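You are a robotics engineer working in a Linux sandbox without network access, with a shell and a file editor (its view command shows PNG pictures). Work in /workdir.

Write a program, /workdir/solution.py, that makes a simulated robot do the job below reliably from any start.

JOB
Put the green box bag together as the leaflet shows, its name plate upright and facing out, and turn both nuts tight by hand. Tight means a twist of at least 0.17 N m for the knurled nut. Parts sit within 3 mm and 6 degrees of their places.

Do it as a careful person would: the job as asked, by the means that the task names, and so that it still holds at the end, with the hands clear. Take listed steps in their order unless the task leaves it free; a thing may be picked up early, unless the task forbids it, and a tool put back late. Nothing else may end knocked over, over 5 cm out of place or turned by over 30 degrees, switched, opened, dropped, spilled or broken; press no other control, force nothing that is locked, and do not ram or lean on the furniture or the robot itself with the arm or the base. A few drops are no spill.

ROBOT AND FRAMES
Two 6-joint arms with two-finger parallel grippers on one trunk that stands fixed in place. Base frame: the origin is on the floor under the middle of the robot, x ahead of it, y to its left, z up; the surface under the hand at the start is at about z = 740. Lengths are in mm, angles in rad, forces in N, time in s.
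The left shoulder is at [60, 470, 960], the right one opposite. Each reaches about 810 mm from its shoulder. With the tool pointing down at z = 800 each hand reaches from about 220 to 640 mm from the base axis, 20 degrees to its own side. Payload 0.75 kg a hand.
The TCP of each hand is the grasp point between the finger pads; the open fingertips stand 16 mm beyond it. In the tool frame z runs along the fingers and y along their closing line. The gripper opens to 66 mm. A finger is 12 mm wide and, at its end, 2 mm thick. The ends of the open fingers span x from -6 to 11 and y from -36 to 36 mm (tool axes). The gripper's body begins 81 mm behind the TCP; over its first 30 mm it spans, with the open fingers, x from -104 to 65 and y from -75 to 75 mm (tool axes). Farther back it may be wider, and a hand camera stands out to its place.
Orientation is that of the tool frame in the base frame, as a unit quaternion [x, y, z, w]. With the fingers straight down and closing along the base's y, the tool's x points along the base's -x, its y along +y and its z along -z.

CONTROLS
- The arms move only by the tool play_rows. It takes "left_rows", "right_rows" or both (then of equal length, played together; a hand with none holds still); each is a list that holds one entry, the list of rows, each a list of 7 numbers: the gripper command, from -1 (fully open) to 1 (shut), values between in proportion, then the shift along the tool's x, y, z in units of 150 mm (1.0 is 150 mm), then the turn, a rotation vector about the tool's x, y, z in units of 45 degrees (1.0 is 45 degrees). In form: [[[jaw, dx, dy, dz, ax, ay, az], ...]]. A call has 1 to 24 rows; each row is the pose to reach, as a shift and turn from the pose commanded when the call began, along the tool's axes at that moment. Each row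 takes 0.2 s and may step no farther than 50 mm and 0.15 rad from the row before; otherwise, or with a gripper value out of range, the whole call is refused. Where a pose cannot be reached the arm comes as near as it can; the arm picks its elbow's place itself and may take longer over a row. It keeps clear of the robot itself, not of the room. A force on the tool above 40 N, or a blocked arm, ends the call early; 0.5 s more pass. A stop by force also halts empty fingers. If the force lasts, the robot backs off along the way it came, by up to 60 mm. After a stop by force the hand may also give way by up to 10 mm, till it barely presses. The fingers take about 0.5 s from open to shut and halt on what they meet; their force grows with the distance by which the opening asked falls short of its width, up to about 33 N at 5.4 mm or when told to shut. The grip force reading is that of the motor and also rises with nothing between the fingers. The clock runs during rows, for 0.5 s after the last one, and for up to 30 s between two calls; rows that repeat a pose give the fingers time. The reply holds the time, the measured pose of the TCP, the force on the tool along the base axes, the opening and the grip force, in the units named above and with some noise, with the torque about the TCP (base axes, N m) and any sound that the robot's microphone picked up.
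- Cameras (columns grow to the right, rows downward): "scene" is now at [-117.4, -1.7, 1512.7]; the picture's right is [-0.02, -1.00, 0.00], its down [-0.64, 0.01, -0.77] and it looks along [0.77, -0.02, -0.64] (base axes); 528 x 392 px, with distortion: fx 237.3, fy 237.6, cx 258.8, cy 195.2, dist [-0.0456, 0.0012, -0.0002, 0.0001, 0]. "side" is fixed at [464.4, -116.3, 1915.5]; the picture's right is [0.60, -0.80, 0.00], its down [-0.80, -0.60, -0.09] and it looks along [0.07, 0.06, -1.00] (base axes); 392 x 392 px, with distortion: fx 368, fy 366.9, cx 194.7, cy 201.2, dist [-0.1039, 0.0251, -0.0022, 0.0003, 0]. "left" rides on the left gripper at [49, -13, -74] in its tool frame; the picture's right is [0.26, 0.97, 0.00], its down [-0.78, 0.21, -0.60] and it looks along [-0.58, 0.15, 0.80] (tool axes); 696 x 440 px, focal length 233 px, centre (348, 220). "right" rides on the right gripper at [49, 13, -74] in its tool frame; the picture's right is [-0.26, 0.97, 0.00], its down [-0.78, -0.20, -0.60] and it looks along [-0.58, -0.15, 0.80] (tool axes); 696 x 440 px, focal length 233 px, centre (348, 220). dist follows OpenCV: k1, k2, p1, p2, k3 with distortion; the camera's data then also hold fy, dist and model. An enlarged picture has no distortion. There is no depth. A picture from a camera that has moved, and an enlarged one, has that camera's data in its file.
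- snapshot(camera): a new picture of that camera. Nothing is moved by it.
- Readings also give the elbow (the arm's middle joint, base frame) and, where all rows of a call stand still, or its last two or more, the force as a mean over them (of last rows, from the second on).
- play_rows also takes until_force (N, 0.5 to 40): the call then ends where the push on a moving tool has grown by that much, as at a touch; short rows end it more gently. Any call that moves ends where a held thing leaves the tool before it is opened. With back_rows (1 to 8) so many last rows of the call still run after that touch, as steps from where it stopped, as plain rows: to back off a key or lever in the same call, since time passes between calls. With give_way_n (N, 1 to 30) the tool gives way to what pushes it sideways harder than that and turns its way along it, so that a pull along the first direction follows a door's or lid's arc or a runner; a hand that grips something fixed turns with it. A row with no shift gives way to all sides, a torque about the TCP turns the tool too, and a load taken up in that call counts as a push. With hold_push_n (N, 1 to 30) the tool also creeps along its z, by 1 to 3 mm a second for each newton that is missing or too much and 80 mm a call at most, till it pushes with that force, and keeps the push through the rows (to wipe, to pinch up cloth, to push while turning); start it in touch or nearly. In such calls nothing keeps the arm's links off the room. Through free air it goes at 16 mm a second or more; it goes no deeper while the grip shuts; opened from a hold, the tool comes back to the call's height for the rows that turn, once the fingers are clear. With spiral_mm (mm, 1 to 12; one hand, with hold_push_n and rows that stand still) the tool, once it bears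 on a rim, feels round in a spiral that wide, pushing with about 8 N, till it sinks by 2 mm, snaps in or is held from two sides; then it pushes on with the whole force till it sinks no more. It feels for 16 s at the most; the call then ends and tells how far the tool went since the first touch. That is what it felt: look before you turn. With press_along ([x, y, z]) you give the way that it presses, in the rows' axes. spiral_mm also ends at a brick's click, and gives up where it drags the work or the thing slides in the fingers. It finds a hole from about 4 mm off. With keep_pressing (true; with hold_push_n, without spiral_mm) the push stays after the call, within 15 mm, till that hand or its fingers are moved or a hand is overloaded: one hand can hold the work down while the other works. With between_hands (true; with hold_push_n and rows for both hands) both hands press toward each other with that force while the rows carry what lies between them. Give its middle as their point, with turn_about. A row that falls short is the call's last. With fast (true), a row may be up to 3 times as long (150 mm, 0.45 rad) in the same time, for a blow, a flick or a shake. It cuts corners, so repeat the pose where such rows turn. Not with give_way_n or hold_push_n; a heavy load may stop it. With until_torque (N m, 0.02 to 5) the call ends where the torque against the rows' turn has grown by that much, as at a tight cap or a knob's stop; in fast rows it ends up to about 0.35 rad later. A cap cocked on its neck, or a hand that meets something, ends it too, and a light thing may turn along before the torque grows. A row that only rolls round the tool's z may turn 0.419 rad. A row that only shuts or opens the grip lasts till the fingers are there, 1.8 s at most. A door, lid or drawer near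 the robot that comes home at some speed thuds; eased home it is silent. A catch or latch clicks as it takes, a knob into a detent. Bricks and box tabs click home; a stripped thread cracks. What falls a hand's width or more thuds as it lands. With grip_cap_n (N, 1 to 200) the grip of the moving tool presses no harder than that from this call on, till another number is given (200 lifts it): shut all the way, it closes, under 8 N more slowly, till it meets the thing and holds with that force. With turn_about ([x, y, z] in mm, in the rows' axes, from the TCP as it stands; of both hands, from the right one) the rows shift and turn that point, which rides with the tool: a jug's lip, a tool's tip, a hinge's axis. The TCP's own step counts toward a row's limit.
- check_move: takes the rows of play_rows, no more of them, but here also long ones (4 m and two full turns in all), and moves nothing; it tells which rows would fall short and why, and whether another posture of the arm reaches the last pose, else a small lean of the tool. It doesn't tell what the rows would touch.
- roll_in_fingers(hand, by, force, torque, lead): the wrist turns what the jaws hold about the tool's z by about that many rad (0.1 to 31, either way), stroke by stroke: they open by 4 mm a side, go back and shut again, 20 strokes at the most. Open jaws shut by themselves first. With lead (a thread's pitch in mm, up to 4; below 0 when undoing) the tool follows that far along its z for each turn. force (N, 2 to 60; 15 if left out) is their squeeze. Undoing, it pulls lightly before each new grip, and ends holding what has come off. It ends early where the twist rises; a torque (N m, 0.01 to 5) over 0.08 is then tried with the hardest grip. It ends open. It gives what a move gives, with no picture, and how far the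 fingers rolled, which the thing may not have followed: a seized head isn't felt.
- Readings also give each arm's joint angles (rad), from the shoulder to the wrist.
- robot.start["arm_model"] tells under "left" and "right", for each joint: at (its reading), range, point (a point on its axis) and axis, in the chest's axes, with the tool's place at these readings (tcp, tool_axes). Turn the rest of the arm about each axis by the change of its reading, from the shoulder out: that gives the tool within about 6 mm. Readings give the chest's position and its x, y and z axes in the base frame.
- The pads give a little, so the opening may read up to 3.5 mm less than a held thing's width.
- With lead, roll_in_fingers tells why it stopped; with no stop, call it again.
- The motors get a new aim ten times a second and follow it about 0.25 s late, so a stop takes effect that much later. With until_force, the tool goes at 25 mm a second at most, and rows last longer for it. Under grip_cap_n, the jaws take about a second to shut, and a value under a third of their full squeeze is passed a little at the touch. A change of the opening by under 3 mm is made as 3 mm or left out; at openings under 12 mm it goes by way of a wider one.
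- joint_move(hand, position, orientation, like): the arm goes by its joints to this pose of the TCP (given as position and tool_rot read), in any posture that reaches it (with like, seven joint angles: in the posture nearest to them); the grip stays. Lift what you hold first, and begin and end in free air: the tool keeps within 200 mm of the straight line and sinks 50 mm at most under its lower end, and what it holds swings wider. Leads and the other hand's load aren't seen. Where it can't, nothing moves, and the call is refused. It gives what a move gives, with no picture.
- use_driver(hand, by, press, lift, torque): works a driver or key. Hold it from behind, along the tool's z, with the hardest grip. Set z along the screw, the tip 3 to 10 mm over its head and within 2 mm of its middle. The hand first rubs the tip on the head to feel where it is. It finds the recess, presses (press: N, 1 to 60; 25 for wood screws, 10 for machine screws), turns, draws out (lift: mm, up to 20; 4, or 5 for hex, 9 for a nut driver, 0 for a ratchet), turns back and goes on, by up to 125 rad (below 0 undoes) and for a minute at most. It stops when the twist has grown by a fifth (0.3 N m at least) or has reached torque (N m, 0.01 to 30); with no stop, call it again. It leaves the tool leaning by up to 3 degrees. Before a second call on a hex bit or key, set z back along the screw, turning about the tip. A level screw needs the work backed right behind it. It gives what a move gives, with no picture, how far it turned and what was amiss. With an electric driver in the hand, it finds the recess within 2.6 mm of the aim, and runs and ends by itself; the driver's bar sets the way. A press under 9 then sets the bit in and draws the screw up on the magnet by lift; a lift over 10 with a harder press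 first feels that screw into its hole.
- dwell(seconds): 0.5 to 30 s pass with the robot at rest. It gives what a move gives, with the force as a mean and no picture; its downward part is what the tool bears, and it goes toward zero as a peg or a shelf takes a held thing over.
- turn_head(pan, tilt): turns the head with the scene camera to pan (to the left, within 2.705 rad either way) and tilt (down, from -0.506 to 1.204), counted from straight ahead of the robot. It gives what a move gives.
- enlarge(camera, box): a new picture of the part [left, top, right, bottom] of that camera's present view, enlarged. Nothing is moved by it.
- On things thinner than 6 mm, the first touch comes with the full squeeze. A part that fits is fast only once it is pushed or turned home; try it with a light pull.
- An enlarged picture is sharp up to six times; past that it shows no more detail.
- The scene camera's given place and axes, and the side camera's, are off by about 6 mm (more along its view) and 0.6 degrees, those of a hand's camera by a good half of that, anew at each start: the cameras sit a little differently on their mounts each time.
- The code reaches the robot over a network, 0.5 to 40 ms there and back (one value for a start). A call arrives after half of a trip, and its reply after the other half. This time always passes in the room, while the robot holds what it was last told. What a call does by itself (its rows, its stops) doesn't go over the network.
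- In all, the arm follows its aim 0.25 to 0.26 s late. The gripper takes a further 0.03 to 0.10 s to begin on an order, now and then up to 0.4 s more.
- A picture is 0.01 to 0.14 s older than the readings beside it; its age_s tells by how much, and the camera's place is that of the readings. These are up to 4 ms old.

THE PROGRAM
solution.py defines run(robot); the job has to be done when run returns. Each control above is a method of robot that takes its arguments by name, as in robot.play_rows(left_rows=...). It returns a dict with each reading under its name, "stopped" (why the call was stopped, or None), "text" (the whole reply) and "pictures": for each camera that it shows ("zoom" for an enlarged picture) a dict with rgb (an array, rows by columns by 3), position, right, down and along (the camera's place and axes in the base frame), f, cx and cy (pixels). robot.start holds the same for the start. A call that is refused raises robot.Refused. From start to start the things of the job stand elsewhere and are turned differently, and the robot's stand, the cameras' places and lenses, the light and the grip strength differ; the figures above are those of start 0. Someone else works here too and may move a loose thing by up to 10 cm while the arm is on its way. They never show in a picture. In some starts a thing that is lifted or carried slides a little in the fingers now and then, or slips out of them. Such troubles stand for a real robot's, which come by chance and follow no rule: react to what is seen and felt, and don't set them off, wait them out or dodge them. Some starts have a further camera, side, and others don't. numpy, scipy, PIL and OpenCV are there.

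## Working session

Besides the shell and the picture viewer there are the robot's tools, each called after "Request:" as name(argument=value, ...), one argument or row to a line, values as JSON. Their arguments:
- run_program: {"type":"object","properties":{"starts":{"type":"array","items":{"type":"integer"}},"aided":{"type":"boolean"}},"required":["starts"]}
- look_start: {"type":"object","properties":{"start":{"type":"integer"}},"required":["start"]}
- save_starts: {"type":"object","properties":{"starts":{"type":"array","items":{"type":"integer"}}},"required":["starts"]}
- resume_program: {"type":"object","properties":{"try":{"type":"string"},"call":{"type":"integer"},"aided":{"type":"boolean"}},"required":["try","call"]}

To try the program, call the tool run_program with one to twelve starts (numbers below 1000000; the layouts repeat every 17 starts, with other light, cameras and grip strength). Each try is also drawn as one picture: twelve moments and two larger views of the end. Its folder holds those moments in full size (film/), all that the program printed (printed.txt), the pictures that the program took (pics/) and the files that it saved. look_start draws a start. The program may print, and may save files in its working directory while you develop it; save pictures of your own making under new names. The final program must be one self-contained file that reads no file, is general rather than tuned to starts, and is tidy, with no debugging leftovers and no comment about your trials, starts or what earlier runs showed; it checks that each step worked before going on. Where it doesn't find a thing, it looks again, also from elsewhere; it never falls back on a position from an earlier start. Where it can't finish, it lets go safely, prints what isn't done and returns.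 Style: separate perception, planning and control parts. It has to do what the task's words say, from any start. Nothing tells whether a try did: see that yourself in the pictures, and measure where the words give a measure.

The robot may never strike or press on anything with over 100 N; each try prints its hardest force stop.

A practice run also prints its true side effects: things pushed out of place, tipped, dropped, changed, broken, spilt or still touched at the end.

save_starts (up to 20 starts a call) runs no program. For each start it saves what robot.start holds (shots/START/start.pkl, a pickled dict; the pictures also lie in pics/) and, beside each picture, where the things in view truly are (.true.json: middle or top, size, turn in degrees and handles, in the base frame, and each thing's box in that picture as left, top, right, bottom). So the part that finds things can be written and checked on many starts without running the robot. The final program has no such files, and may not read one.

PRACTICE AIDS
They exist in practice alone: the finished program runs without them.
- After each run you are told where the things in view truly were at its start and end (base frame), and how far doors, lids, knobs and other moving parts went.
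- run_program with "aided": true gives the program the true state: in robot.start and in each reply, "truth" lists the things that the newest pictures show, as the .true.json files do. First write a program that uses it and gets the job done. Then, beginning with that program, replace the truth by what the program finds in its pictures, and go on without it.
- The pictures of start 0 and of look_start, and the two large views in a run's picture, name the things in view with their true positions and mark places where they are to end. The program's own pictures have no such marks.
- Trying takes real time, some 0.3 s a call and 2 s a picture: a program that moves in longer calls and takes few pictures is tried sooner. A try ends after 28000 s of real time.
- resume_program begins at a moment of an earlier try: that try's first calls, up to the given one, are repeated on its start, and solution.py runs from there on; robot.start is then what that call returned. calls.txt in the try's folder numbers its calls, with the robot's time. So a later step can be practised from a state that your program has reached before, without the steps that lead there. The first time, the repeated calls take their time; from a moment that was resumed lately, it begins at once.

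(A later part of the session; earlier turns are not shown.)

```bash
cd /workdir && cat src/i_planning.py src/j_plans.py
```

```text
# =============================================================================
# Planning: keeping clear of things
# =============================================================================

CLEARANCE = 24.0
BACK_OF_TABLE = np.array([(780, y, z) for y in range(-350, 351, 10) for z in range(740, 1001, 20)], float)


class Surroundings:
    """What one arm must keep clear of, as points."""

    def __init__(self, world, hand, leave_out=(), other_rolls=(0.0,)):
        self.world, self.hand = world, hand
        self.held = [(kind_of(name).shape, world.relative(hand, name)) for name in world.riding_on(hand)]
        bodies = world.bodies([name for name in world.things()
                               if name not in leave_out and name not in world.riding_on(hand)])
        tool = world.place(other(hand))
        bodies += arm_bodies(other(hand), world.joints[other(hand)], tool)[1:] + finger_bodies(tool, WIDEST)
        bodies += [(HAND_BODY, tool @ pose(axes=rot_z(roll))) for roll in other_rolls]
        self.things = np.vstack([apply(place, shape.cloud) for shape, place in bodies] + [BACK_OF_TABLE])
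        self.solids = [(shape, inverse(place)) for shape, place in bodies]

    def _distance(self, bodies, points, within):
        for shape, place in bodies:
            middle, radius = apply(place, (shape.low + shape.high) / 2), norm(shape.high - shape.low) / 2
            near = points[(np.abs(points - middle) < radius + within).all(1)]
            within = shape.distance(apply(inverse(place), near), within)
        return within

    def finger_room(self, tool, gap):
        return self._distance(finger_bodies(tool, gap), self.things, 30.0)

    def cuts_in(self, points):
        """Whether any of the points is well inside a thing, or below the table."""
        return points[:, 2].min() < TABLE - 1.5 or any(
            shape.distance(apply(back, points), -1.0) < -1 for shape, back in self.solids
            if norm(apply(back, points[0]) - shape.middle) < norm(shape.high - shape.middle) + 90)

    def body_room(self, tool, q):
        """Room round the hand's body and the forearm; the robot's base plate asks for more than things do."""
        bodies = arm_bodies(self.hand, q, tool)[:2]
        corners = apply(tool, HAND_BODY.points)
        over_plate = np.maximum(corners[:, 0] - BASE_PLATE.high[0], corners[:, 2] - BASE_PLATE.high[2]).min()
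        return min(self._distance(bodies, self.things, 40.0), corners[:, 2].min() - TABLE, over_plate - 5)

    def load_room(self, tool):
        return self._distance([(shape, tool @ local) for shape, local in self.held], self.things, 40.0)

    def cost(self, tool, gap, finger_room=2.0):
        """What speaks against having the tool here; infinite if it can't be."""
        q = self.world.joints_for(self.hand, tool)
        in_joints = room_in_joints(q)
        if in_joints < 0 or apply(tool, HAND_BODY.points)[:, 2].min() < TABLE + 7:
            return np.inf
        fingers = self.finger_room(tool, gap)
        body = self.body_room(tool, q) if fingers >= finger_room else 0
        if body < 7 or self.cuts_in(apply(tool, fingertips(gap))):
            return np.inf
        return 6 * max(0.25 - in_joints, 0) + max(25 - body, 0) / 8 + max(6 - fingers, 0) / 8 + 0.05 * abs(q[5])

    def reaches(self, tool):
        return room_in_joints(self.world.joints_for(self.hand, tool)) >= 0

    def _raised(self, tool, by):
        """Joint angles for the tool raised, and drawn in or out as far as its reach asks."""
        inward = unit((SHOULDER[self.hand] - tool[:3, 3] + TOOL_LENGTH * tool[:3, 2]) * [1, 1, 0])
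        choices = (self.world.joints_for(self.hand, pose(by * UP + way * inward) @ tool)
                   for way in (0, *range(8, 160, 8), *range(-15, -150, -15)))
        return next((q for q in choices if room_in_joints(q) >= 0), None)

    def _room(self, tool, q, gap):
        """The least room round the hand and its load."""
        points = np.vstack([apply(tool @ local, shape.points) for shape, local in self.held]
                           + [tool[None, :3, 3] + 16 * tool[:3, 2]])
        over_plate = np.maximum(points[:, 0] - BASE_PLATE.high[0], points[:, 2] - BASE_PLATE.high[2]).min()
        return min(self.finger_room(tool, gap), self.body_room(tool, q), self.load_room(tool), over_plate,
                   points[:, 2].min() - TABLE)

    def _tightness(self, path, gap):
        """By how much (mm) a path comes closer to things than it should; near its ends it may be as close as they."""
        joints = np.vstack([np.linspace(a, b, int(np.abs(b - a).max() / 0.05) + 2) for a, b in zip(path, path[1:])])
        tools = [self.world.tool_at(self.hand, q) for q in joints]
        room = np.array([self._room(tool, q, gap) for tool, q in zip(tools, joints)])
        wanted = np.full(len(room), CLEARANCE)
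        for end in (0, -1):
            way = np.array([norm((tool[:3, 3] - tools[end][:3, 3])[:2]) for tool in tools])
            wanted = np.minimum(wanted, min(room[end], CLEARANCE) - 4 + 0.5 * way)
        return (wanted - room).max()

    def _lowest(self, tool, gap):
        """How low the tool can come straight down from a pose."""
        while self.reaches(raised(tool, -8)):
            spare = self._room(tool, self.world.joints_for(self.hand, tool), gap) - CLEARANCE - 2
            if spare < 2:
                break
            tool = raised(tool, -spare)
        return tool[2, 3]

    def _lowered(self, up, down, gap):
        """The way between two upright legs, as low as things allow."""
        tools = [self.world.tool_at(self.hand, q)
                 for q in np.linspace(up[-1], down[0], int(np.abs(down[0] - up[-1]).max() / 0.04) + 2)]
        way = np.r_[0, np.cumsum([max(norm(s[:3]), 120 * norm(s[3:])) for s in map(step_between, tools, tools[1:])])]
        legs = [[(q, self.world.tool_at(self.hand, q)[2, 3]) for q in leg] for leg in (up, down)]
        lowest = np.array([self._lowest(tool, gap) for tool in tools])
        lowest[[0, -1]] = np.maximum(lowest[[0, -1]], (legs[0][0][1], legs[1][-1][1]))
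        levels = (lowest - 2 * np.maximum(np.abs(way - way[:, None]) - 15, 0)).max(1)
        return ([q for q, z in legs[0] if z <= levels[0]]
                + [self.world.joints_for(self.hand, raised(tool, min(z - tool[2, 3], 0))) for tool, z in zip(tools, levels)]
                + [q for q, z in legs[1] if z <= levels[-1]])

    def way_out(self, gap):
        """Joint angles that lead up from where the tool is, until the hand and its load are clear of things."""
        tool, path = self.world.place(self.hand), [self.world.joints[self.hand]]
        for q in (self._raised(tool, by) for by in range(10, 200, 10)):
            if q is None:
                break
            path.append(q)
            if self._room(self.world.tool_at(self.hand, q), q, gap) >= CLEARANCE:
                break
        return path

    def route(self, goal, gap):
        """Joint angles that lead to a pose: straight up, over everything, and straight down. A load is kept as
        low as things allow, so that a fall does little harm."""
        ends = (self.world.place(self.hand), self.world.joints[self.hand]), (goal, self.world.joints_for(self.hand, goal))
        best = np.inf, None, None
        for level in max(tool[2, 3] for tool, _ in ends) + np.arange(0, 260, 30):
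            legs = [[q] + [self._raised(tool, by) for by in np.linspace(0, level - tool[2, 3], 6)[1:]] for tool, q in ends]
            up, down = ([q for q in leg if q is not None] for leg in (legs[0], legs[1][::-1]))
            best = min(best, (self._tightness(up + down, gap), up, down), key=lambda way: way[0])
            if best[0] <= 0:
                break
        tightness, up, down = best
        if self.held:
            low = self._lowered(up, down, gap)
            if self._tightness(low, gap) <= max(tightness, 0) + 3:
                return low
        return up + down


# =============================================================================
# Planning: which hand takes a part, how, and where to
# =============================================================================

LIFT, STAND_OFF = 28.0, 25.0
FINGER_PLAY = 1.2
MOST_SLANT, EASY_SLANT = 51 * DEG, 35 * DEG
RELAY_COST = 5.0
WORK_PLACE = pose((264, 12, TABLE), rot_z(-90 * DEG))  # where both arms reach the bag well


def in_work_place(name, place):
    points = apply(inverse(WORK_PLACE) @ place, kind_of(name).shape.cloud)
    return (np.abs(points[:, :2]) < (165, 95)).all(1).any()


def depth_in(shape, tool, opening):
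    """How far the tool, given in a shape's frame, has to back off until its fingers are clear of that."""
    points = apply(inverse(tool), shape.cloud)
    near = (np.abs(points[:, :2] - PAD[:2]) < (30, opening / 2 + 30)).all(1)
    return FINGER_TIP[0, 2] - points[near, 2].min(initial=FINGER_TIP[0, 2])


class Grip:
    """A way to hold a part: the tool's pose in the part's frame. A nut is held close to the wrist's own axis."""

    def __init__(self, shape, pinch, lean, flipped, on_axis):
        corner_drop = 5 * (abs(np.cos(lean)) + abs(np.sin(lean)) - 1)
        pad = PAD * [0.3, 1, 1] if on_axis else PAD
        self.tool = (pinch.frame @ shift(z=-corner_drop) @ pose(axes=rot_y(lean) @ rot_z(np.pi * flipped))
                     @ pose(-pad))
        self.pinch, self.lean, self.width = pinch, abs(lean), pinch.width
        self.opening, self.parting = min(pinch.width + 20, WIDEST), min(pinch.width + 10, WIDEST)
        self.depth = depth_in(shape, self.tool, self.opening)

    def slid_to(self, tool):
        grip = copy(self)
        grip.tool = tool
        return grip

    def clears(self, shape):
        """Whether the hand touches the part with its pads alone."""
        fingers = [body for gap in (self.width + 3, self.opening) for body in finger_bodies(self.tool, gap)]
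        return (HAND_BODY.distance(apply(inverse(self.tool), shape.cloud), 10) > 7
                and all(finger.distance(apply(inverse(place), shape.cloud), 1.0) > 0.5 for finger, place in fingers))


@lru_cache(None)
def all_grips(kind):
    grips = [Grip(kind.shape, pinch, lean, flipped, kind is KINDS["nut"] and lean == 0) for pinch in kind.pinches
             for lean in np.r_[-50:51:5] * DEG for flipped in (0, 1)]
    return [grip for grip in grips if grip.clears(kind.shape)]


def gripping_pose(shape, place, grip):
    """The tool's pose for a grip. Beside a thin part that lies on the table, the fingertips touch down."""
    tool = place @ grip.tool
    if apply(place, shape.hull)[:, 2].max() < TABLE + 8.5 and np.ptp(shape.hull @ place[2, :3]) < 7:
        tool = raised(tool, TABLE - 1 - apply(tool, fingertips(grip.opening))[:, 2].min())
    return tool


def slant(tool):
    return np.arccos(np.clip(-tool[2, 2], -1, 1))


def within_reach(hand, point, reach=680.0):
    """Whether a point over the table isn't plainly too far for a hand."""
    return norm((point - SHOULDER[hand])[:2]) < reach


def safe_tilt(shape, place):
    """From how far over a part falls back into the way it lies at a place."""
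    size = np.ptp(shape.hull @ (rot_z(-yaw_of(place)) @ place[:3, :3]).T, axis=0)
    return 0.6 * np.arctan2(size[:2].min(), size[2])


def seat_of(world, name):
    """Where a part belongs, going by what it slides into."""
    seats = [world.place(host) @ inverse(SEATS.get(host, np.eye(4))) @ SEATS[name] for host in fit_of(name).hosts]
    return nudged(seats[0], step_between(seats[0], seats[-1]) / 2)


def ways_round(name):
    """The turns that make no difference to a part."""
    kind = kind_of(name)
    return [pose(axes=rot_z(a)) for a in np.arange(12) * 30 * DEG] if kind.is_round else kind.alike


def lead_in(name, turned, corner):
    """Poses of a part, as against its seat, that bring it in. A snug part dips one lower corner in on a slant, until
    that lies against the wall, and comes upright as it sinks; so it finds its way from 2 mm off."""
    fit, half = fit_of(name), kind_of(name).shape.high
    toward, snug = fit.snug * np.array([*corner, 0]), fit.snug.sum()
    drop = 5.5 if snug == 2 else 6.5
    tilt = np.array([-toward[1] * drop / (2 * half[1]), toward[0] * drop / (2 * half[0]), 0])
    stages = [(-3.1, -3, 1), (2.1, 7.5, 1)] + [(2.0, 12.5, 0.9)] * int(snug == 2) + [(0.5, drop * snug + 9, 0)]
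    return [pose(toward * (half + aside) + (0, fit.bias, fit.entry - depth), turn(share * tilt))
            @ pose(-toward * half) @ turned for aside, depth, share in stages[:None if snug else 2]]


class Carry:
    """A hand, its grip, and where the part is to go: a pose over the table, or a turn in its seat. before: the
    carry that has to come first."""

    def __init__(self, cost=np.inf, hand=None, grip=None, goal=None, before=None):
        self.cost, self.hand, self.grip, self.goal, self.before = cost, hand, grip, goal, before

    def __lt__(self, rival):
        return self.cost < rival.cost

    def first(self):
        return self.before.first() if self.before else self


class Planner:
    """Plans for one part."""

    def __init__(self, world, name, banned=()):
        self.world, self.name, self.kind, self.banned = world, name, kind_of(name), banned
        self.around = {hand: Surroundings(world, hand, [name, *world.riding_on(name)]) for hand in HANDS}
        self.seatings = {}

    def _cost(self, hand, tool, grip, gap, rise, finger_room=2.0):
        """Of having the tool here, if it can also rise and back off from here."""
        top, back, around = raised(tool, rise), backed(tool, grip.depth + STAND_OFF), self.around[hand]
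        if norm(apply(top, (0, 0, -TOOL_LENGTH)) - SHOULDER[hand]) > 615 or not around.reaches(top):
            return np.inf
        cost = around.cost(tool, gap, finger_room)
        return cost if cost < np.inf and around.cost(back, gap, 0.0) < np.inf else np.inf

    def _grips(self, place, wanted=lambda grip: True):
        """The ways to take the part from a place, the most upright first: (least cost, hand, grip)."""
        slants = [(slant(place @ grip.tool), grip) for grip in all_grips(self.kind) if wanted(grip)]
        grips = [(grip.pinch.cost + (max(grip.lean, angle) / (20 * DEG)) ** 2, grip) for angle, grip in slants
                 if angle < MOST_SLANT]
        hands = [hand for hand in HANDS if within_reach(hand, apply(place, self.kind.shape.middle), 830)]
        return [(cost, hand, grip) for cost, grip in sorted(grips, key=lambda pair: pair[0])
                for hand in hands if (hand, grip) not in self.banned]

    def _pick_cost(self, hand, grip, place):
        return self._cost(hand, place @ grip.tool, grip, grip.opening, 50)

    def picks(self, place, before=None):
        """All the ways in which the part can be taken from a place, the best first."""
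        spent = before.cost + RELAY_COST if before else 0.0
        picks = [Carry(spent + least + self._pick_cost(hand, grip, place), hand, grip, None, before)
                 for least, hand, grip in self._grips(place)]
        return sorted(pick for pick in picks if pick.cost < np.inf)

    # --- to the seat ----------------------------------------------------------------------------------------

    def release_height(self, hand, tool, gap):
        """How far above its seat the part has to be let go, for the fingers to stay clear."""
        fit = fit_of(self.name)
        heights = np.arange(fit.last, np.clip(fit.entry - 12, 1, 30), 1.5)
        return next((h for h in heights if min(self.around[hand].finger_room(raised(tool, h), g)
                                               for g in (gap - 10, gap)) >= FINGER_PLAY), None)

    def _fit_to_seat(self, grip):
        """A nut has to be held on the wrist's axis."""
        nut = inverse(grip.tool) @ pose(grip.pinch.frame[:3, 3])
        return grip.pinch.steady and (self.name not in NUTS or (slant(nut) < 4.5 * DEG and norm(nut[:2, 3]) < 3.5))

    def seating(self, hand, grip):
        """The best way round to bring the part to its seat."""
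        best, seat, rise = Carry(), seat_of(self.world, self.name), fit_of(self.name).entry + LIFT
        for turned in ways_round(self.name) if self._fit_to_seat(grip) else ():
            tool = seat @ turned @ grip.tool
            if slant(tool) < MOST_SLANT + 2 * DEG and self.around[hand].reaches(raised(tool, rise)):
                height = self.release_height(hand, tool, grip.parting)
                if height is not None:
                    cost = self._cost(hand, raised(tool, height), grip, grip.parting, rise - height, FINGER_PLAY)
                    best = min(best, Carry(cost + height / 10, hand, grip, turned))
        return best

    def to_seat(self, place):
        best, seat = Carry(), seat_of(self.world, self.name)
        hands = [hand for hand in HANDS if within_reach(hand, seat[:3, 3], 580)]
        for least, hand, grip in self._grips(place, self._fit_to_seat):
            if least > best.cost - 0.5:
                break
            known = self.seatings.get((hand, grip), Carry(0.0))
            cost = least + self._pick_cost(hand, grip, place) if hand in hands and known.cost < np.inf else np.inf
            if cost < best.cost - 0.5:
                known = self.seatings[hand, grip] = known if known.hand else self.seating(hand, grip)
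                best = min(best, Carry(cost + known.cost, hand, grip, known.goal))
        return best

    # --- to a place on the table ----------------------------------------------------------------------------

    def _letting_go(self, grip, place):
        """The pose in which to let the part go so that it comes to lie at a place: tilted, if that spares the hand
        a steep slant."""
        if self.kind.is_round:
            place = place @ pose(axes=rot_z(-np.arctan2(grip.tool[1, 1], grip.tool[0, 1])))
        tool = place @ grip.tool
        if slant(tool) <= EASY_SLANT:
            return place
        tilt = min(slant(tool) - EASY_SLANT, safe_tilt(self.kind.shape, place)) * unit(np.cross(UP, tool[:3, 2]))
        middle = apply(place, self.kind.shape.middle)
        return on_table(self.kind.shape, pose(middle, turn(tilt)) @ pose(-middle) @ place)

    def to_place(self, picks, place):
        best, steepest, tried = Carry(), MOST_SLANT + safe_tilt(self.kind.shape, place), set()
        for pick in picks:
            if pick.cost > best.cost - 0.5:
                break
            if self.kind.is_round or slant(place @ pick.grip.tool) < steepest:
                goal = self._letting_go(pick.grip, place)
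                tool, tilt = goal @ pick.grip.tool, np.arccos(min(goal[2, :3] @ place[2, :3], 1))
                key = pick.hand, *tool.round(2).flat
                if slant(tool) < MOST_SLANT and key not in tried:
                    tried.add(key)
                    cost = pick.cost + 3 * tilt + self._cost(pick.hand, tool, pick.grip, pick.grip.parting, 50)
                    best = min(best, Carry(cost, pick.hand, pick.grip, goal, pick.before))
        return best

    def room_at(self, place):
        return self.kind.shape.distance(apply(inverse(place), self.around["left"].things), 60.0)

    def _rests(self):
        """The ways in which the part lies safely, round its middle, and no more upset than it has to be."""
        shape = self.kind.shape
        rests = [rest @ alike for rest in self.kind.rests if safe_tilt(shape, rest) > 11 * DEG
                 for alike in self.kind.alike[:1 if is_upright(rest) else None]]
        most = max(tilt_of(rests[0]), min(tilt_of(self.world.place(self.name)), 90 * DEG)) + 30 * DEG
        rests = [rest for rest in rests if tilt_of(rest) < most]
        return [pose(-apply(rest, shape.middle) * [1, 1, 0]) @ rest for rest in rests]

    def _free_places(self, hands):
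        """For the spots on the table that one of some hands gets to, the handiest first: the poses in which the part
        lies free there."""
        y, rests = -SEATS.get(self.name, np.eye(4))[0, 3], self._rests()
        handy = np.array([400.0, 240.0 * np.sign(y if abs(y) > 60 else self.world.place(self.name)[1, 3]), TABLE])
        spots, taken = box(range(260, 620, 35), range(-420, 421, 35), (TABLE,)), []
        for spot in spots[np.argsort(norm(spots - handy))]:
            if all(norm(spot - used) > 50 for used in taken) and any(within_reach(hand, spot) for hand in hands):
                places = [pose(spot, rot_z(yaw)) @ rest for rest in rests for yaw in np.arange(12) * 30 * DEG]
                places = [place for place in places if self.room_at(place) > 35 and not in_work_place(self.name, place)]
                if len(places) > 2:
                    taken.append(spot)
                    yield places

    def _to_free_places(self, picks):
        """For each of some handy spots that the picks lead to: (carry, place) pairs, the best first."""
        for places in islice(self._free_places({pick.hand for pick in picks}), 14):
            carries = [(self.to_place(picks, place), place) for place in places]
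            if any(carry.hand for carry, _ in carries):
                yield sorted((pair for pair in carries if pair[0].hand), key=lambda pair: pair[0])

    def anywhere(self, picks):
        return next((carries[0][0] for carries in self._to_free_places(picks)), Carry())

    def relay(self, picks):
        """The first of the carries, from place to place on the table, after which the part can go to its seat."""
        for _ in range(3):
            reached, ways = [], []
            for carries in self._to_free_places(picks):
                reached.append(carries)
                costs = ((carry.cost + self.to_seat(place).cost, carry) for carry, place in carries)
                ways += islice((way for way in costs if way[0] < np.inf), 2)
                if len(ways) >= 5:
                    break
            if ways:
                return min(ways)[1].first()
            onward = [pair for carries in reached[:2] for pair in carries[::len(carries) // 9 + 1]]
            picks = sorted(pick for carry, place in onward for pick in self.picks(place, carry))
            picks = sorted({(pick.hand, pick.grip): pick for pick in picks[::-1]}.values())
        return Carry()


def viewing_pose(world, point, radius, height, sights):
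    """The best hand and tool pose for a look at what lies within a radius of a point, with the fingers at a height
    over it. sights: the directions from which it has been seen already."""
    spots, bodies = circle(*point, 0.6 * radius, 12), world.bodies(world.things()) + [(BASE_PLATE, np.eye(4))]
    best = Carry()
    for hand in (hand for hand in HANDS if not world.riding_on(hand)):
        around = Surroundings(world, hand)
        for yaw, lean, more in box(np.arange(12) * 30 * DEG, np.r_[-15:46:15] * DEG, (0, 50, 100)):
            tool = pose(point, pointing_down(yaw, lean)) @ shift(15, 0, -height / np.cos(lean) - more)
            cost = around.cost(tool, WIDEST, 20.0) + abs(lean) + more / 40
            if cost < best.cost:
                eye = (tool @ world.local[hand + " camera"])[:3, 3]
                cost += 10 * np.mean(cast(bodies, eye, spots - eye)[0] < 0.97)
                cost += sum(10 * max(unit(eye - point) @ sight - 0.65, 0) for sight in sights)
                best = min(best, Carry(cost, hand, goal=tool))
    return best.hand, best.goal


def pressing_pose(world, hand, name, spots):
    """The best pose in which a hand's shut fingertips touch one of some spots on a part, clear of the other hand
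    however that rolls; and its cost."""
    around = Surroundings(world, hand, [name, "bag"], np.arange(12) * 30 * DEG)
    tips = pose(-FINGER_TIP[:4].mean(0) * [1, 0, 1])
    tools = [pose(spot, rot_x(-SIDE[hand] * lean) @ pointing_down(yaw)) @ tips for spot in apply(world.place(name), spots)
             for lean in np.r_[0:21:10] * DEG for yaw in np.arange(12) * 30 * DEG]
    costs = [around.cost(raised(tool, 5), 0, 3.0) + slant(tool) for tool in tools]
    return min(costs), tools[np.argmin(costs)]


def steadying_pose(world, hand, nut):
    """The best pose in which a hand holds the handle's arch on the side that is far from a nut, clear of the other
    hand however that rolls; and its cost."""
    around = Surroundings(world, hand, ["handle"], np.arange(12) * 30 * DEG)
    away, crown = -np.sign(world.relative("handle", nut)[0, 3]), next(p for p in KINDS["handle"].pinches if p.steady)
    tools = [world.place("handle") @ shift(z=3.3) @ pose(axes=rot_y(away * along)) @ shift(z=-3.3) @ grip.tool
             for along in np.r_[20:41:10] * DEG for grip in all_grips(KINDS["handle"]) if grip.pinch is crown]
    costs = [around.cost(tool, WIDEST) + slant(tool) if around.reaches(raised(tool, 50)) else np.inf for tool in tools]
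    return min(costs), tools[np.argmin(costs)]
```

```bash
cd /workdir && cat log.sh; ./log.sh 032_start1 230 | grep -v "settle\|_sinks_to" | tail -75
```

```text
#!/bin/bash
# log.sh RUN [from-pattern] : compact log without measurements
f=$(ls -d runs/$1*|head -1)/log.txt
grep -v "^   m" $f | grep -v "^ *[~^]*$" | cut -c1-${2:-170} | sed -E 's/ +/ /g'
 _engage c186-207 1s True height 77.7
== _height_in_bag c213-214 0s left -1.3
== _height_in_bag c217-218 0s scene -1.7
== fit c141-218 19s ('lining',) t=290 clock 414.4 [ 0.91 -0.91 -1.67 -0.52 0.02 0.1 ]
 review_table c218-221 2s ho50 re35 di70 di68 pl30 ri82 ha91 wa100 wa99 nu96 nu98 unknown []
 take c221-233 1s divider 1 left lean 0 gap 10.3 off [-0.4 -0.02 -1.27 0.2 0.33 -0.18]
== _seating c233-233 0s left lean 0 pinch [ 0. 0. 80.] w12 cost 0.1 goal [0. 0. 0.] slip 1.5 0.4
DROP divider 1 1/25 [477. 366. 66.] tilt 1 yaw -101
Setback: dropped on purpose: divider 1
 review_table c241-244 2s ho50 re34 di67 pl30 ri82 ha90 wa100 wa99 nu96 nu98 unknown ['divider 1']
 likely_spots c255-255 2s divider 1 near [477. 366. 807.] [[484.0, 363.0, 786.0]]
 identify c268-268 4s divider 1 True [480. 366. 746.] tilt 4 yaw -100 unread {'divider 1'} m2.11 e0.93 t4 | m2.10 e0.92 t4 | m2.09 e0.91 t176
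 take c268-281 1s divider 1 left lean 0 gap 10.3 off [ 0.9 0.32 -1.22 -0.08 0.41 -0.24]
== _seating c281-281 0s left lean 0 pinch [ 0. 0. 80.] w12 cost 0.1 goal [0. 0. 0.] slip 1.3 0.5
 _engage c285-294 1s True height 77.6
== _height_in_bag c301-302 0s left -1.6
== _height_in_bag c305-306 0s scene -1.8
== fit c241-306 14s ('divider 1',) t=429 clock 583.8 [-0.21 -0.18 -1.77 0.1 0.26 0.08]
 review_table c306-309 2s ho51 re34 di61 pl30 ri83 ha89 wa100 wa99 nu97 nu99 unknown []
 take c309-322 0s divider 2 left lean 0 gap 10.3 off [ 1.69 0.41 -1.81 -0.11 0.53 -0.58]
== _seating c322-322 0s left lean 0 pinch [ 0. 0. 80.] w12 cost 0.1 goal [0. 0. 0.] slip 2.1 0.8
 SOUND 323 heard: thud
DROP divider 2 12/24 [406. 121. 63.] tilt 1 yaw -50
Setback: dropped on purpose: divider 2
 review_table c330-333 2s ho47 re33 pl30 ri82 ha90 wa100 wa99 nu99 nu99 unknown ['divider 2']
 likely_spots c344-344 2s divider 2 near [404. 121. 802.] [[369.0, 139.0, 747.0]]
 READ divider 2 left camera c 348 [2] True
 identify c357-357 4s divider 2 True [412. 145. 745.] tilt 90 yaw 98 unread {'divider 1'} m2.14 e0.94 t90 | m2.14 e0.94 t90 | m2.14 e0.94 t90
 relay c357-357 3s divider 2 picks 23 left lean 10 pinch [ 0. -2. 10.] w54.2 cost 4.5 goal [342. 346. 746.] tilt 90 yaw -30
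 take c357-369 0s divider 2 left lean 10 gap 52.4 off [ 0.14 0.31 -0.52 0.09 0.33 -1.18]
 set_down c369-377 2s left F [-1.1, -0.4, -2.1]
 review_table c380-383 2s ho45 re34 pl30 ri82 ha90 wa100 wa99 nu98 nu98 unknown ['divider 2']
 likely_spots c396-396 1s divider 2 near [342. 346. 745.] [[367.0, 386.0, 746.0]]
 READ divider 2 left camera c 406 [0] True
 identify c409-409 4s divider 2 True [343. 346. 744.] tilt 90 yaw -30 unread {'divider 1'} m2.15 e0.95 t90 | m2.15 e0.95 t90 | m2.14 e0.94 t90
 take c409-422 0s divider 2 left lean 45 gap 52.4 off [-0.11 0.04 -0.16 0.12 0.21 0.04]
== _seating c422-422 0s left lean 45 pinch [ 0. -2. 80.] w54.2 cost 6.2 goal [0. 0. slip 0.5 0.2
 STOP 424 play_rows stopped in row 6 (left hand): the held thing left the tool; the commanded pose is now the measured one
Setback: the left arm was stopped: stopped in row 6 (left hand): the held thing left the tool; the commanded pose is now the measured one
 review_table c431-434 2s ho45 re35 pl30 ri82 ha90 wa100 wa99 nu98 nu98 unknown ['divider 2']
 likely_spots c447-447 2s divider 2 near [358. 50. 880.] [[362.0, -27.0, 746.0]]
 READ divider 2 left camera c 457 [0] True
 identify c460-460 4s divider 2 True [372. 17. 743.] tilt 90 yaw 167 unread {'divider 1'} m2.13 e0.94 t90 | m2.13 e0.94 t90 | m2.12 e0.94 t90
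 relay c460-460 0s divider 2 picks 0 NONE
 anywhere c460-460 0s divider 2 NONE
Setback: no way is found to move the divider 2
 review_table c462-465 2s ho45 re34 di54 pl30 ri82 ha91 wa100 wa99 nu99 nu99 unknown []
 relay c465-465 0s divider 2 picks 0 NONE
 anywhere c465-465 0s divider 2 NONE
Setback: no way is found to move the divider 2
 review_table c467-470 2s ho46 re34 di54 pl30 ri82 ha91 wa100 wa99 nu99 nu99 unknown []
 relay c470-470 0s divider 2 picks 0 NONE
 anywhere c470-470 0s divider 2 NONE
Setback: no way is found to move the divider 2
 review_table c472-475 2s ho46 re33 di54 pl30 ri82 ha90 wa100 wa99 nu99 nu99 unknown []
 relay c475-475 0s divider 2 picks 0 NONE
 anywhere c475-475 0s divider 2 NONE
Setback: no way is found to move the divider 2
 review_table c477-480 2s ho46 re34 di54 pl30 ri82 ha90 wa100 wa99 nu99 nu99 unknown []
 relay c480-480 0s divider 2 picks 0 NONE
 anywhere c480-480 0s divider 2 NONE
Setback: no way is found to move the divider 2
 review_table c482-485 2s ho46 re33 di54 pl30 ri82 ha90 wa100 wa99 nu99 nu99 unknown []
 relay c485-485 0s divider 2 picks 0 NONE
 anywhere c485-485 0s divider 2 NONE
Setback: no way is found to move the divider 2
 review_table c487-490 2s ho47 re34 di54 pl30 ri82 ha91 wa100 wa99 nu98 nu99 unknown []
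 relay c490-490 0s divider 2 picks 0 NONE
 anywhere c490-490 0s divider 2 NONE
Setback: no way is found to move the divider 2
 review_table c492-495 2s ho45 re34 di54 pl30 ri82 ha91 wa100 wa99 nu98 nu99 unknown []
 relay c495-495 0s divider 2 picks 0 NONE
 anywhere c495-495 0s divider 2 NONE
Setback: no way is found to move the divider 2
Not done: fit the divider 2, fit the mirror, fit the plate, fit the rim, fit the handle, fit the washer 1, fit the washer 2, fit the nut 1, fit the nut 2, tighten the nut 1, tighten the nut 2
```

```bash
cd /workdir && sed -n 1,240p src/c_parts.py
```

```text
# =============================================================================
# Models: the parts. x runs along a part, -y is its front, and the origin is the middle of its underside
# =============================================================================

TABLE, WORK_AREA = 740.0, np.array([[195.0, -560.0], [750.0, 560.0]])
BAG_TOP, STUD_X, STUD_TOP = 105.0, 95.0, 134.0
BOTH = (1, -1)


def rib(inner, outer, ys, bottom, top, tip, taper):
    """One side of a groove; its top slopes away from the groove."""
    return np.vstack([box((inner, outer), ys, (bottom, top - taper)),
                      box((outer + np.sign(inner - outer) * tip, outer), ys, (top,))])


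def walls(material, outside, cavity_x, cavity_y, floor):
    """An open box with the given outside, as five convex pieces."""
    ends, sides = outside.copy(), outside.copy()
    ends[:, 0] = np.where(outside[:, 0] < 0, cavity_x, outside[:, 0])
    sides[:, 0] = np.sign(outside[:, 0]) * cavity_x
    sides[:, 1] = np.where(outside[:, 1] < 0, cavity_y, outside[:, 1])
    pieces = [mirrored(ends, x=s) for s in BOTH] + [mirrored(sides, y=s) for s in BOTH]
    return [(material, p) for p in pieces + [box((-cavity_x, cavity_x), (-cavity_y, cavity_y), (0, floor))]]


def stud_holes(z, radius):
    return [("hole", "brass", circle(s * STUD_X, 0, z, radius, 24), UP) for s in BOTH]


def bag_shape():
    pieces = walls("green", rounded_box((-110, 110), (-36, 36), (0, BAG_TOP), 4.9), 79.9, 31, 9)
    pieces.append(("brass", box((-29, 29), (-44, -36), (66.9, 70.4))))
    for s in BOTH:
        pieces += [("brass", lathe(s * STUD_X, 0, [(2.95, BAG_TOP), (2.95, STUD_TOP - 1), (2, STUD_TOP)], 24)),
                   ("brass", box((s * 25.6, s * 29), (-44, -36), (70.4, 102.7))),
                   ("brass", box((s * 21.6, s * 25.6), (-44, -41.3), (70.4, 99.8)))]
    return Shape(pieces, trust=lambda p: p[:, 2] > 12)


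# Too little light gets this deep into the bag to show any edges.
SHADE = Shape([("black", box((-79, 79), (-30, 30), (10, 82)))], grain=50)


@lru_cache(None)
def lining_shape(width=61):
    """A grip across the lining squashes it to a smaller width."""
    pieces = walls("tan", box((-79.5, 79.5), (-30.5, 30.5), (0, 96)), 76.5, 27.5, 3)
    pieces += [("tan", rib(x + k * 2.9, x + k * 6, (s * 24.5, s * 27.5), 3, 94.6, 1.15, 4.7))
               for x in (33.85, -33.85) for k in BOTH for s in BOTH]
    return Shape([(material, points * [1, width / 61, 1]) for material, points in pieces],
                 trust=lambda p: (p[:, 2] > 70) | (np.abs(p[:, 0]) > 79) | (np.abs(p[:, 1]) > width / 2 - 0.5))


def divider_shape():
    return Shape([("red", box((-27.1, 27.1), (-2.4, 2.4), (0, 90)))]
                 + [("red", rib(k * 3, k * 6.2, (s * 2.4, s * 5.6), 0, 90, 1.1, 4.3)) for k in BOTH for s in BOTH])


GLASS = np.array([26.2, 39.3])


def mirror_shape():
    glass = np.array([(x * GLASS[0], -2.45, 44 + z * GLASS[1]) for x, z in ((-1, -1), (1, -1), (1, 1), (-1, 1))])
    return Shape([("steel", box((-30.9, 30.9), (-2.45, 2.45), (0, 88)))],
                 [("glass", "steel", mirrored(glass, s, s), (0, -s, 0)) for s in BOTH])


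# The name on the plate's front, in cells 0.5 mm wide and 1 mm high.
LETTERING = np.array([[" .+#".index(cell) for cell in row] for row in (
    "                                                                            ",
    "   ....   ..              .+.                                               ",
    "  .+##+  .+#+.            .++.                                              ",
    "   +##+  .###.    ..  ....+++.  ...         .....    ..   ..     ..   ...   ",
    "   +##+. .##+.   +##+.++..+##. .+##.  ... .+++.+++  +##. .+#+.  .##. .+#+.  ",
    "   +##+   +##+   +##+.   .###+  +###....  +##+.+++  +##.  +##.  +##.  +##.  ",
    "  .###+   .###.  +##.     ###+   +###+.   +##+.     +##.  +##.  +##.  +##+  ",
    "  .###+   .##+.  +##.    .###+    +##+.   .##+.     +##.  +##.  +##.  +##+  ",
    "   .++.  ....    .++.     .++.    .++.     .....    .++.  .++.  ....  ..+.  ",
    "                                                                            ")], np.float32)


def plate_shape():
    return Shape([("brass", box((-25, 25), (-1.75, 1.75), (0, 32)))], grain=1)


def rim_shape():
    return Shape([("brass", box((s * 72.5, s * 112), (-44, 44), (0, 6))) for s in BOTH]
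                 + [("brass", box((-72.5, 72.5), (s * 25.05, s * 44), (0, 6))) for s in BOTH], stud_holes(6, 3.9))


def handle_shape():
    b = np.arange(16) * np.pi / 8
    rings = [np.c_[(63.2 + 6.84 * np.cos(b)) * np.cos(a), 6.84 * np.sin(b), 3.3 + (62.8 + 6.84 * np.cos(b)) * np.sin(a)]
             for a in np.linspace(0, np.pi, 17)[1:-1]]
    return Shape([("brass", box((s * 51.2, s * 109), (-12.9, 12.9), (0, 5.5))) for s in BOTH]
                 + [("brass", lathe(s * 62.7, 0, [(8.2, 5.5), (8.2, 15)], 16)) for s in BOTH]
                 + [("amber", np.vstack(pair)) for pair in zip(rings, rings[1:])], stud_holes(5.5, 3.8),
                 trust=lambda p: (p[:, 2] > 20) | ((p[:, 2] < 6) & (np.hypot(np.abs(p[:, 0]) - 62.7, p[:, 1]) > 9)))


def washer_shape():
    return Shape([("red", lathe(0, 0, [(11.5, 0), (12.5, 1), (12.5, 7), (11.5, 8)], 48))],
                 [("red", "red", circle(0, 0, 8, 4.2, 24), UP)], grain=1)


def nut_shape():
    dome = [(12.5 * np.cos(a), 12 + 10.8 * np.sin(a)) for a in np.linspace(0.15, 1.45, 9)]
    return Shape([("brass", lathe(0, 0, [(12.5, 0), (12.5, 12)] + dome, 48))],
                 [("brass", "brass", circle(0, 0, 0, 4.2, 24)[::-1], -UP)], grain=1)


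HOLDER_SLOTS = {"divider 1": -101.0, "divider 2": -34.0, "mirror": 38.0, "plate": 106.0}


def holder_shape():
    clips = [("tan", box((x + k * apart - 5, x + k * apart + 5), (s * 3, s * 9), (6, top)))
             for x, apart, top in zip(HOLDER_SLOTS.values(), (17, 17, 20, 15), (24, 24, 24, 16))
             for k in BOTH for s in BOTH]
    return Shape([("tan", box((-135, 135), (-22, 22), (0, 6)))] + clips, trust=lambda p: np.abs(p[:, 1]) > 10)


def rest_shape():
    return Shape([("tan", box((s * 74, s * 86), (-50, 50), (0, 14))) for s in BOTH]
                 + [("tan", box((-74, 74), (-6, 6), (0, 4)))])


class Pinch:
    """Two opposite faces to hold a part by. point lies between the pads, which close along across and come in
    along inward; steady: good enough to fit the part with; soft: the faces give under a squeeze."""

    def __init__(self, point, across, width, inward=(0, 0, -1), cost=0.0, steady=True, soft=False):
        y, z = np.asarray(across, float), np.asarray(inward, float)
        self.frame = pose(point, np.c_[np.cross(y, z), y, z])
        self.width, self.cost, self.steady, self.soft = width, cost, steady, soft


class Kind:
    """A kind of part. alike: the poses in which it looks and fits the same. tumbles: the other ways it may lie.
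    A flat part has the same outline however it is flipped."""

    def __init__(self, shape, pinches=(), alike=(np.eye(4),), tumbles=(), is_round=False, is_flat=False):
        self.shape, self.pinches, self.alike, self.is_round, self.is_flat = shape, pinches, alike, is_round, is_flat
        self.flips = [np.eye(4)] + [half_turn(axis, shape.middle[2]) for axis in (Y, UP, X)]
        self.rests = [shift(z=-(shape.points @ axes[2]).min()) @ pose(axes=axes) for axes in (np.eye(3), *tumbles)]


def half_turn(axis, z=0.0):
    return shift(z=z) @ pose(axes=turn(np.pi * np.asarray(axis))) @ shift(z=-z)


def round_pinches(z, inward=-UP, **traits):
    return [Pinch((0, 0, z), rot_z(a) @ X, 25, rot_z(a) @ inward, **traits) for a in np.arange(12) * 15 * DEG]


def panel_pinches(width, thickness, height, top):
    """For a panel that has fallen: by its long edges, with the fingertips just level with its far face; and by its
    faces, from below or from a side."""
    return ([Pinch((0, 0, top), X, width, cost=4)]
            + [Pinch((0, s * (thickness / 2 - 4.4), z), X, width, s * Y, 4, z == top)
               for s in BOTH for z in (top, height / 2, height - top)]
            + [Pinch((s * (width / 2 - 9), 0, z), Y, thickness, -s * X, 4, False) for s in BOTH for z in (top, height - top)])


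def leg_pinches(angle):
    """For a handle on its side: across the arch, this far up from a foot."""
    radii = [np.array([s * np.cos(angle), 0, np.sin(angle)]) for s in BOTH]
    return [Pinch(63 * radius + 3.3 * UP, radius, 13.7, s * Y, 4, False) for radius in radii for s in BOTH]


REVERSIBLE = (np.eye(4), half_turn(UP))
ON_FACE, ON_END, TOPSY = rot_x(90 * DEG), rot_y(90 * DEG), rot_x(180 * DEG)
KINDS = {
    "bag": Kind(bag_shape(), [Pinch((s * STUD_X, 0, 92), X, 30) for s in BOTH], tumbles=(ON_FACE, ON_FACE.T)),
    "lining": Kind(lining_shape(), [Pinch((0, 0, 86), Y, 61, soft=True), Pinch((0, 0, 12), Y, 61, UP, 1, False, True)]
                   + [Pinch((0, s * 29, 78), Y, 3, cost=1, steady=False) for s in BOTH]
                   + [Pinch((s * 78, y, z), X, 3, cost=2 + abs(y) / 4, steady=False)
                      for s in BOTH for y, z in ((0, 78), (8, 84), (-8, 84))], REVERSIBLE, (ON_FACE, ON_END, TOPSY)),
    "divider": Kind(divider_shape(), [Pinch((0, 0, 80), Y, 12)] + panel_pinches(54.2, 4.8, 90, 80), REVERSIBLE,
                    (ON_FACE, ON_END), is_flat=True),
    "mirror": Kind(mirror_shape(), [Pinch((0, 0, 78), Y, 4.9)] + panel_pinches(61.8, 4.9, 88, 78), REVERSIBLE,
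                   (ON_FACE, ON_END), is_flat=True),
    "plate": Kind(plate_shape(), [Pinch((0, 0, 27), Y, 3.5)] + panel_pinches(50, 3.5, 32, 26),
                  tumbles=(ON_FACE, ON_FACE.T), is_flat=True),
    "rim": Kind(rim_shape(), [Pinch((x, s * 34.5, 5.5), Y, 19, cost=abs(x) / 12, steady=not x) for s in BOTH for x in (0, 45, -45)]
                + [Pinch((s * 92.2, 0, 5.5), X, 39.5, cost=2, steady=False) for s in BOTH], REVERSIBLE, is_flat=True),
    "handle": Kind(handle_shape(), [Pinch((0, 0, 67), rot_x(a * DEG) @ Y, 13.7, rot_x(a * DEG) @ -UP, (a / 15) ** 2, a == 0)
                                    for a in range(-45, 46, 5)] + leg_pinches(20 * DEG) + leg_pinches(60 * DEG),
                   REVERSIBLE, (rot_x(96 * DEG),)),
    "washer": Kind(washer_shape(), round_pinches(6.5), REVERSIBLE, (ON_FACE,), is_round=True, is_flat=True),
    "nut": Kind(nut_shape(), round_pinches(10.5) + [pinch for z, inward in ((7, Y), (7, -Y), (5, UP))
                                                    for pinch in round_pinches(z, inward, cost=1, steady=False)],
                REVERSIBLE, (rot_x(86 * DEG), rot_x(163 * DEG)), is_round=True),
    "holder": Kind(holder_shape()),
    "rest": Kind(rest_shape()),
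}

# What the two stands carry at first, and where.
STOCK = {"holder": {name: shift(x, 0, 6) for name, x in HOLDER_SLOTS.items()}, "rest": {"rim": shift(z=14)}}

# Where each part sits in the bag, in the leaflet's order.
SEATS = {
    "lining": shift(z=9),
    "divider 1": pose((-33.85, 0, 12), rot_z(90 * DEG)), "divider 2": pose((33.85, 0, 12), rot_z(90 * DEG)),
    "mirror": shift(z=12), "plate": shift(0, -38.6, 70.4), "rim": shift(z=105), "handle": shift(z=111),
    "washer 1": shift(-STUD_X, 0, 117), "washer 2": shift(STUD_X, 0, 117),
    "nut 1": shift(-STUD_X, 0, 125), "nut 2": shift(STUD_X, 0, 125),
}
THINGS = ("bag", *STOCK, *SEATS)
NUTS = ("nut 1", "nut 2")
THREAD_PITCH = 1.0


class Fit:
    """How a part goes in. entry: how far above its seat it begins to engage. hosts: what it slides into.
    snug: along which of its x and y it has next to no play. bias: where to aim beside the seat, along y.
    last: the way that it slides by itself, because the fingers don't fit into the bag beside it.
    top: where to press if it sticks."""

    def __init__(self, entry, top, hosts=("bag",), snug=(0, 0), bias=0.0, last=0.0):
        self.entry, self.top, self.hosts = entry, top, hosts
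        self.snug, self.bias, self.last = np.array([*snug, 0]), bias, last


FITS = {
    "lining": Fit(96, (0, 29, 96), snug=(1, 1), last=19),
    "divider": Fit(93, (0, 0, 90), ("lining",), (1, 0)),
    "mirror": Fit(90, (0, 0, 88), ("divider 1", "divider 2"), (1, 0)),
    "plate": Fit(32.3, (0, 0, 32), snug=(1, 0), bias=0.8, last=15),
    "rim": Fit(29, (0, 31, 6)), "handle": Fit(23, (0, 0, 73)), "washer": Fit(17, (0, 9, 8)), "nut": Fit(9, (0, 0, 23)),
}


def fit_of(name):
    return FITS[name.split()[0]]


def kind_of(name):
    return KINDS[name.split()[0]]
```

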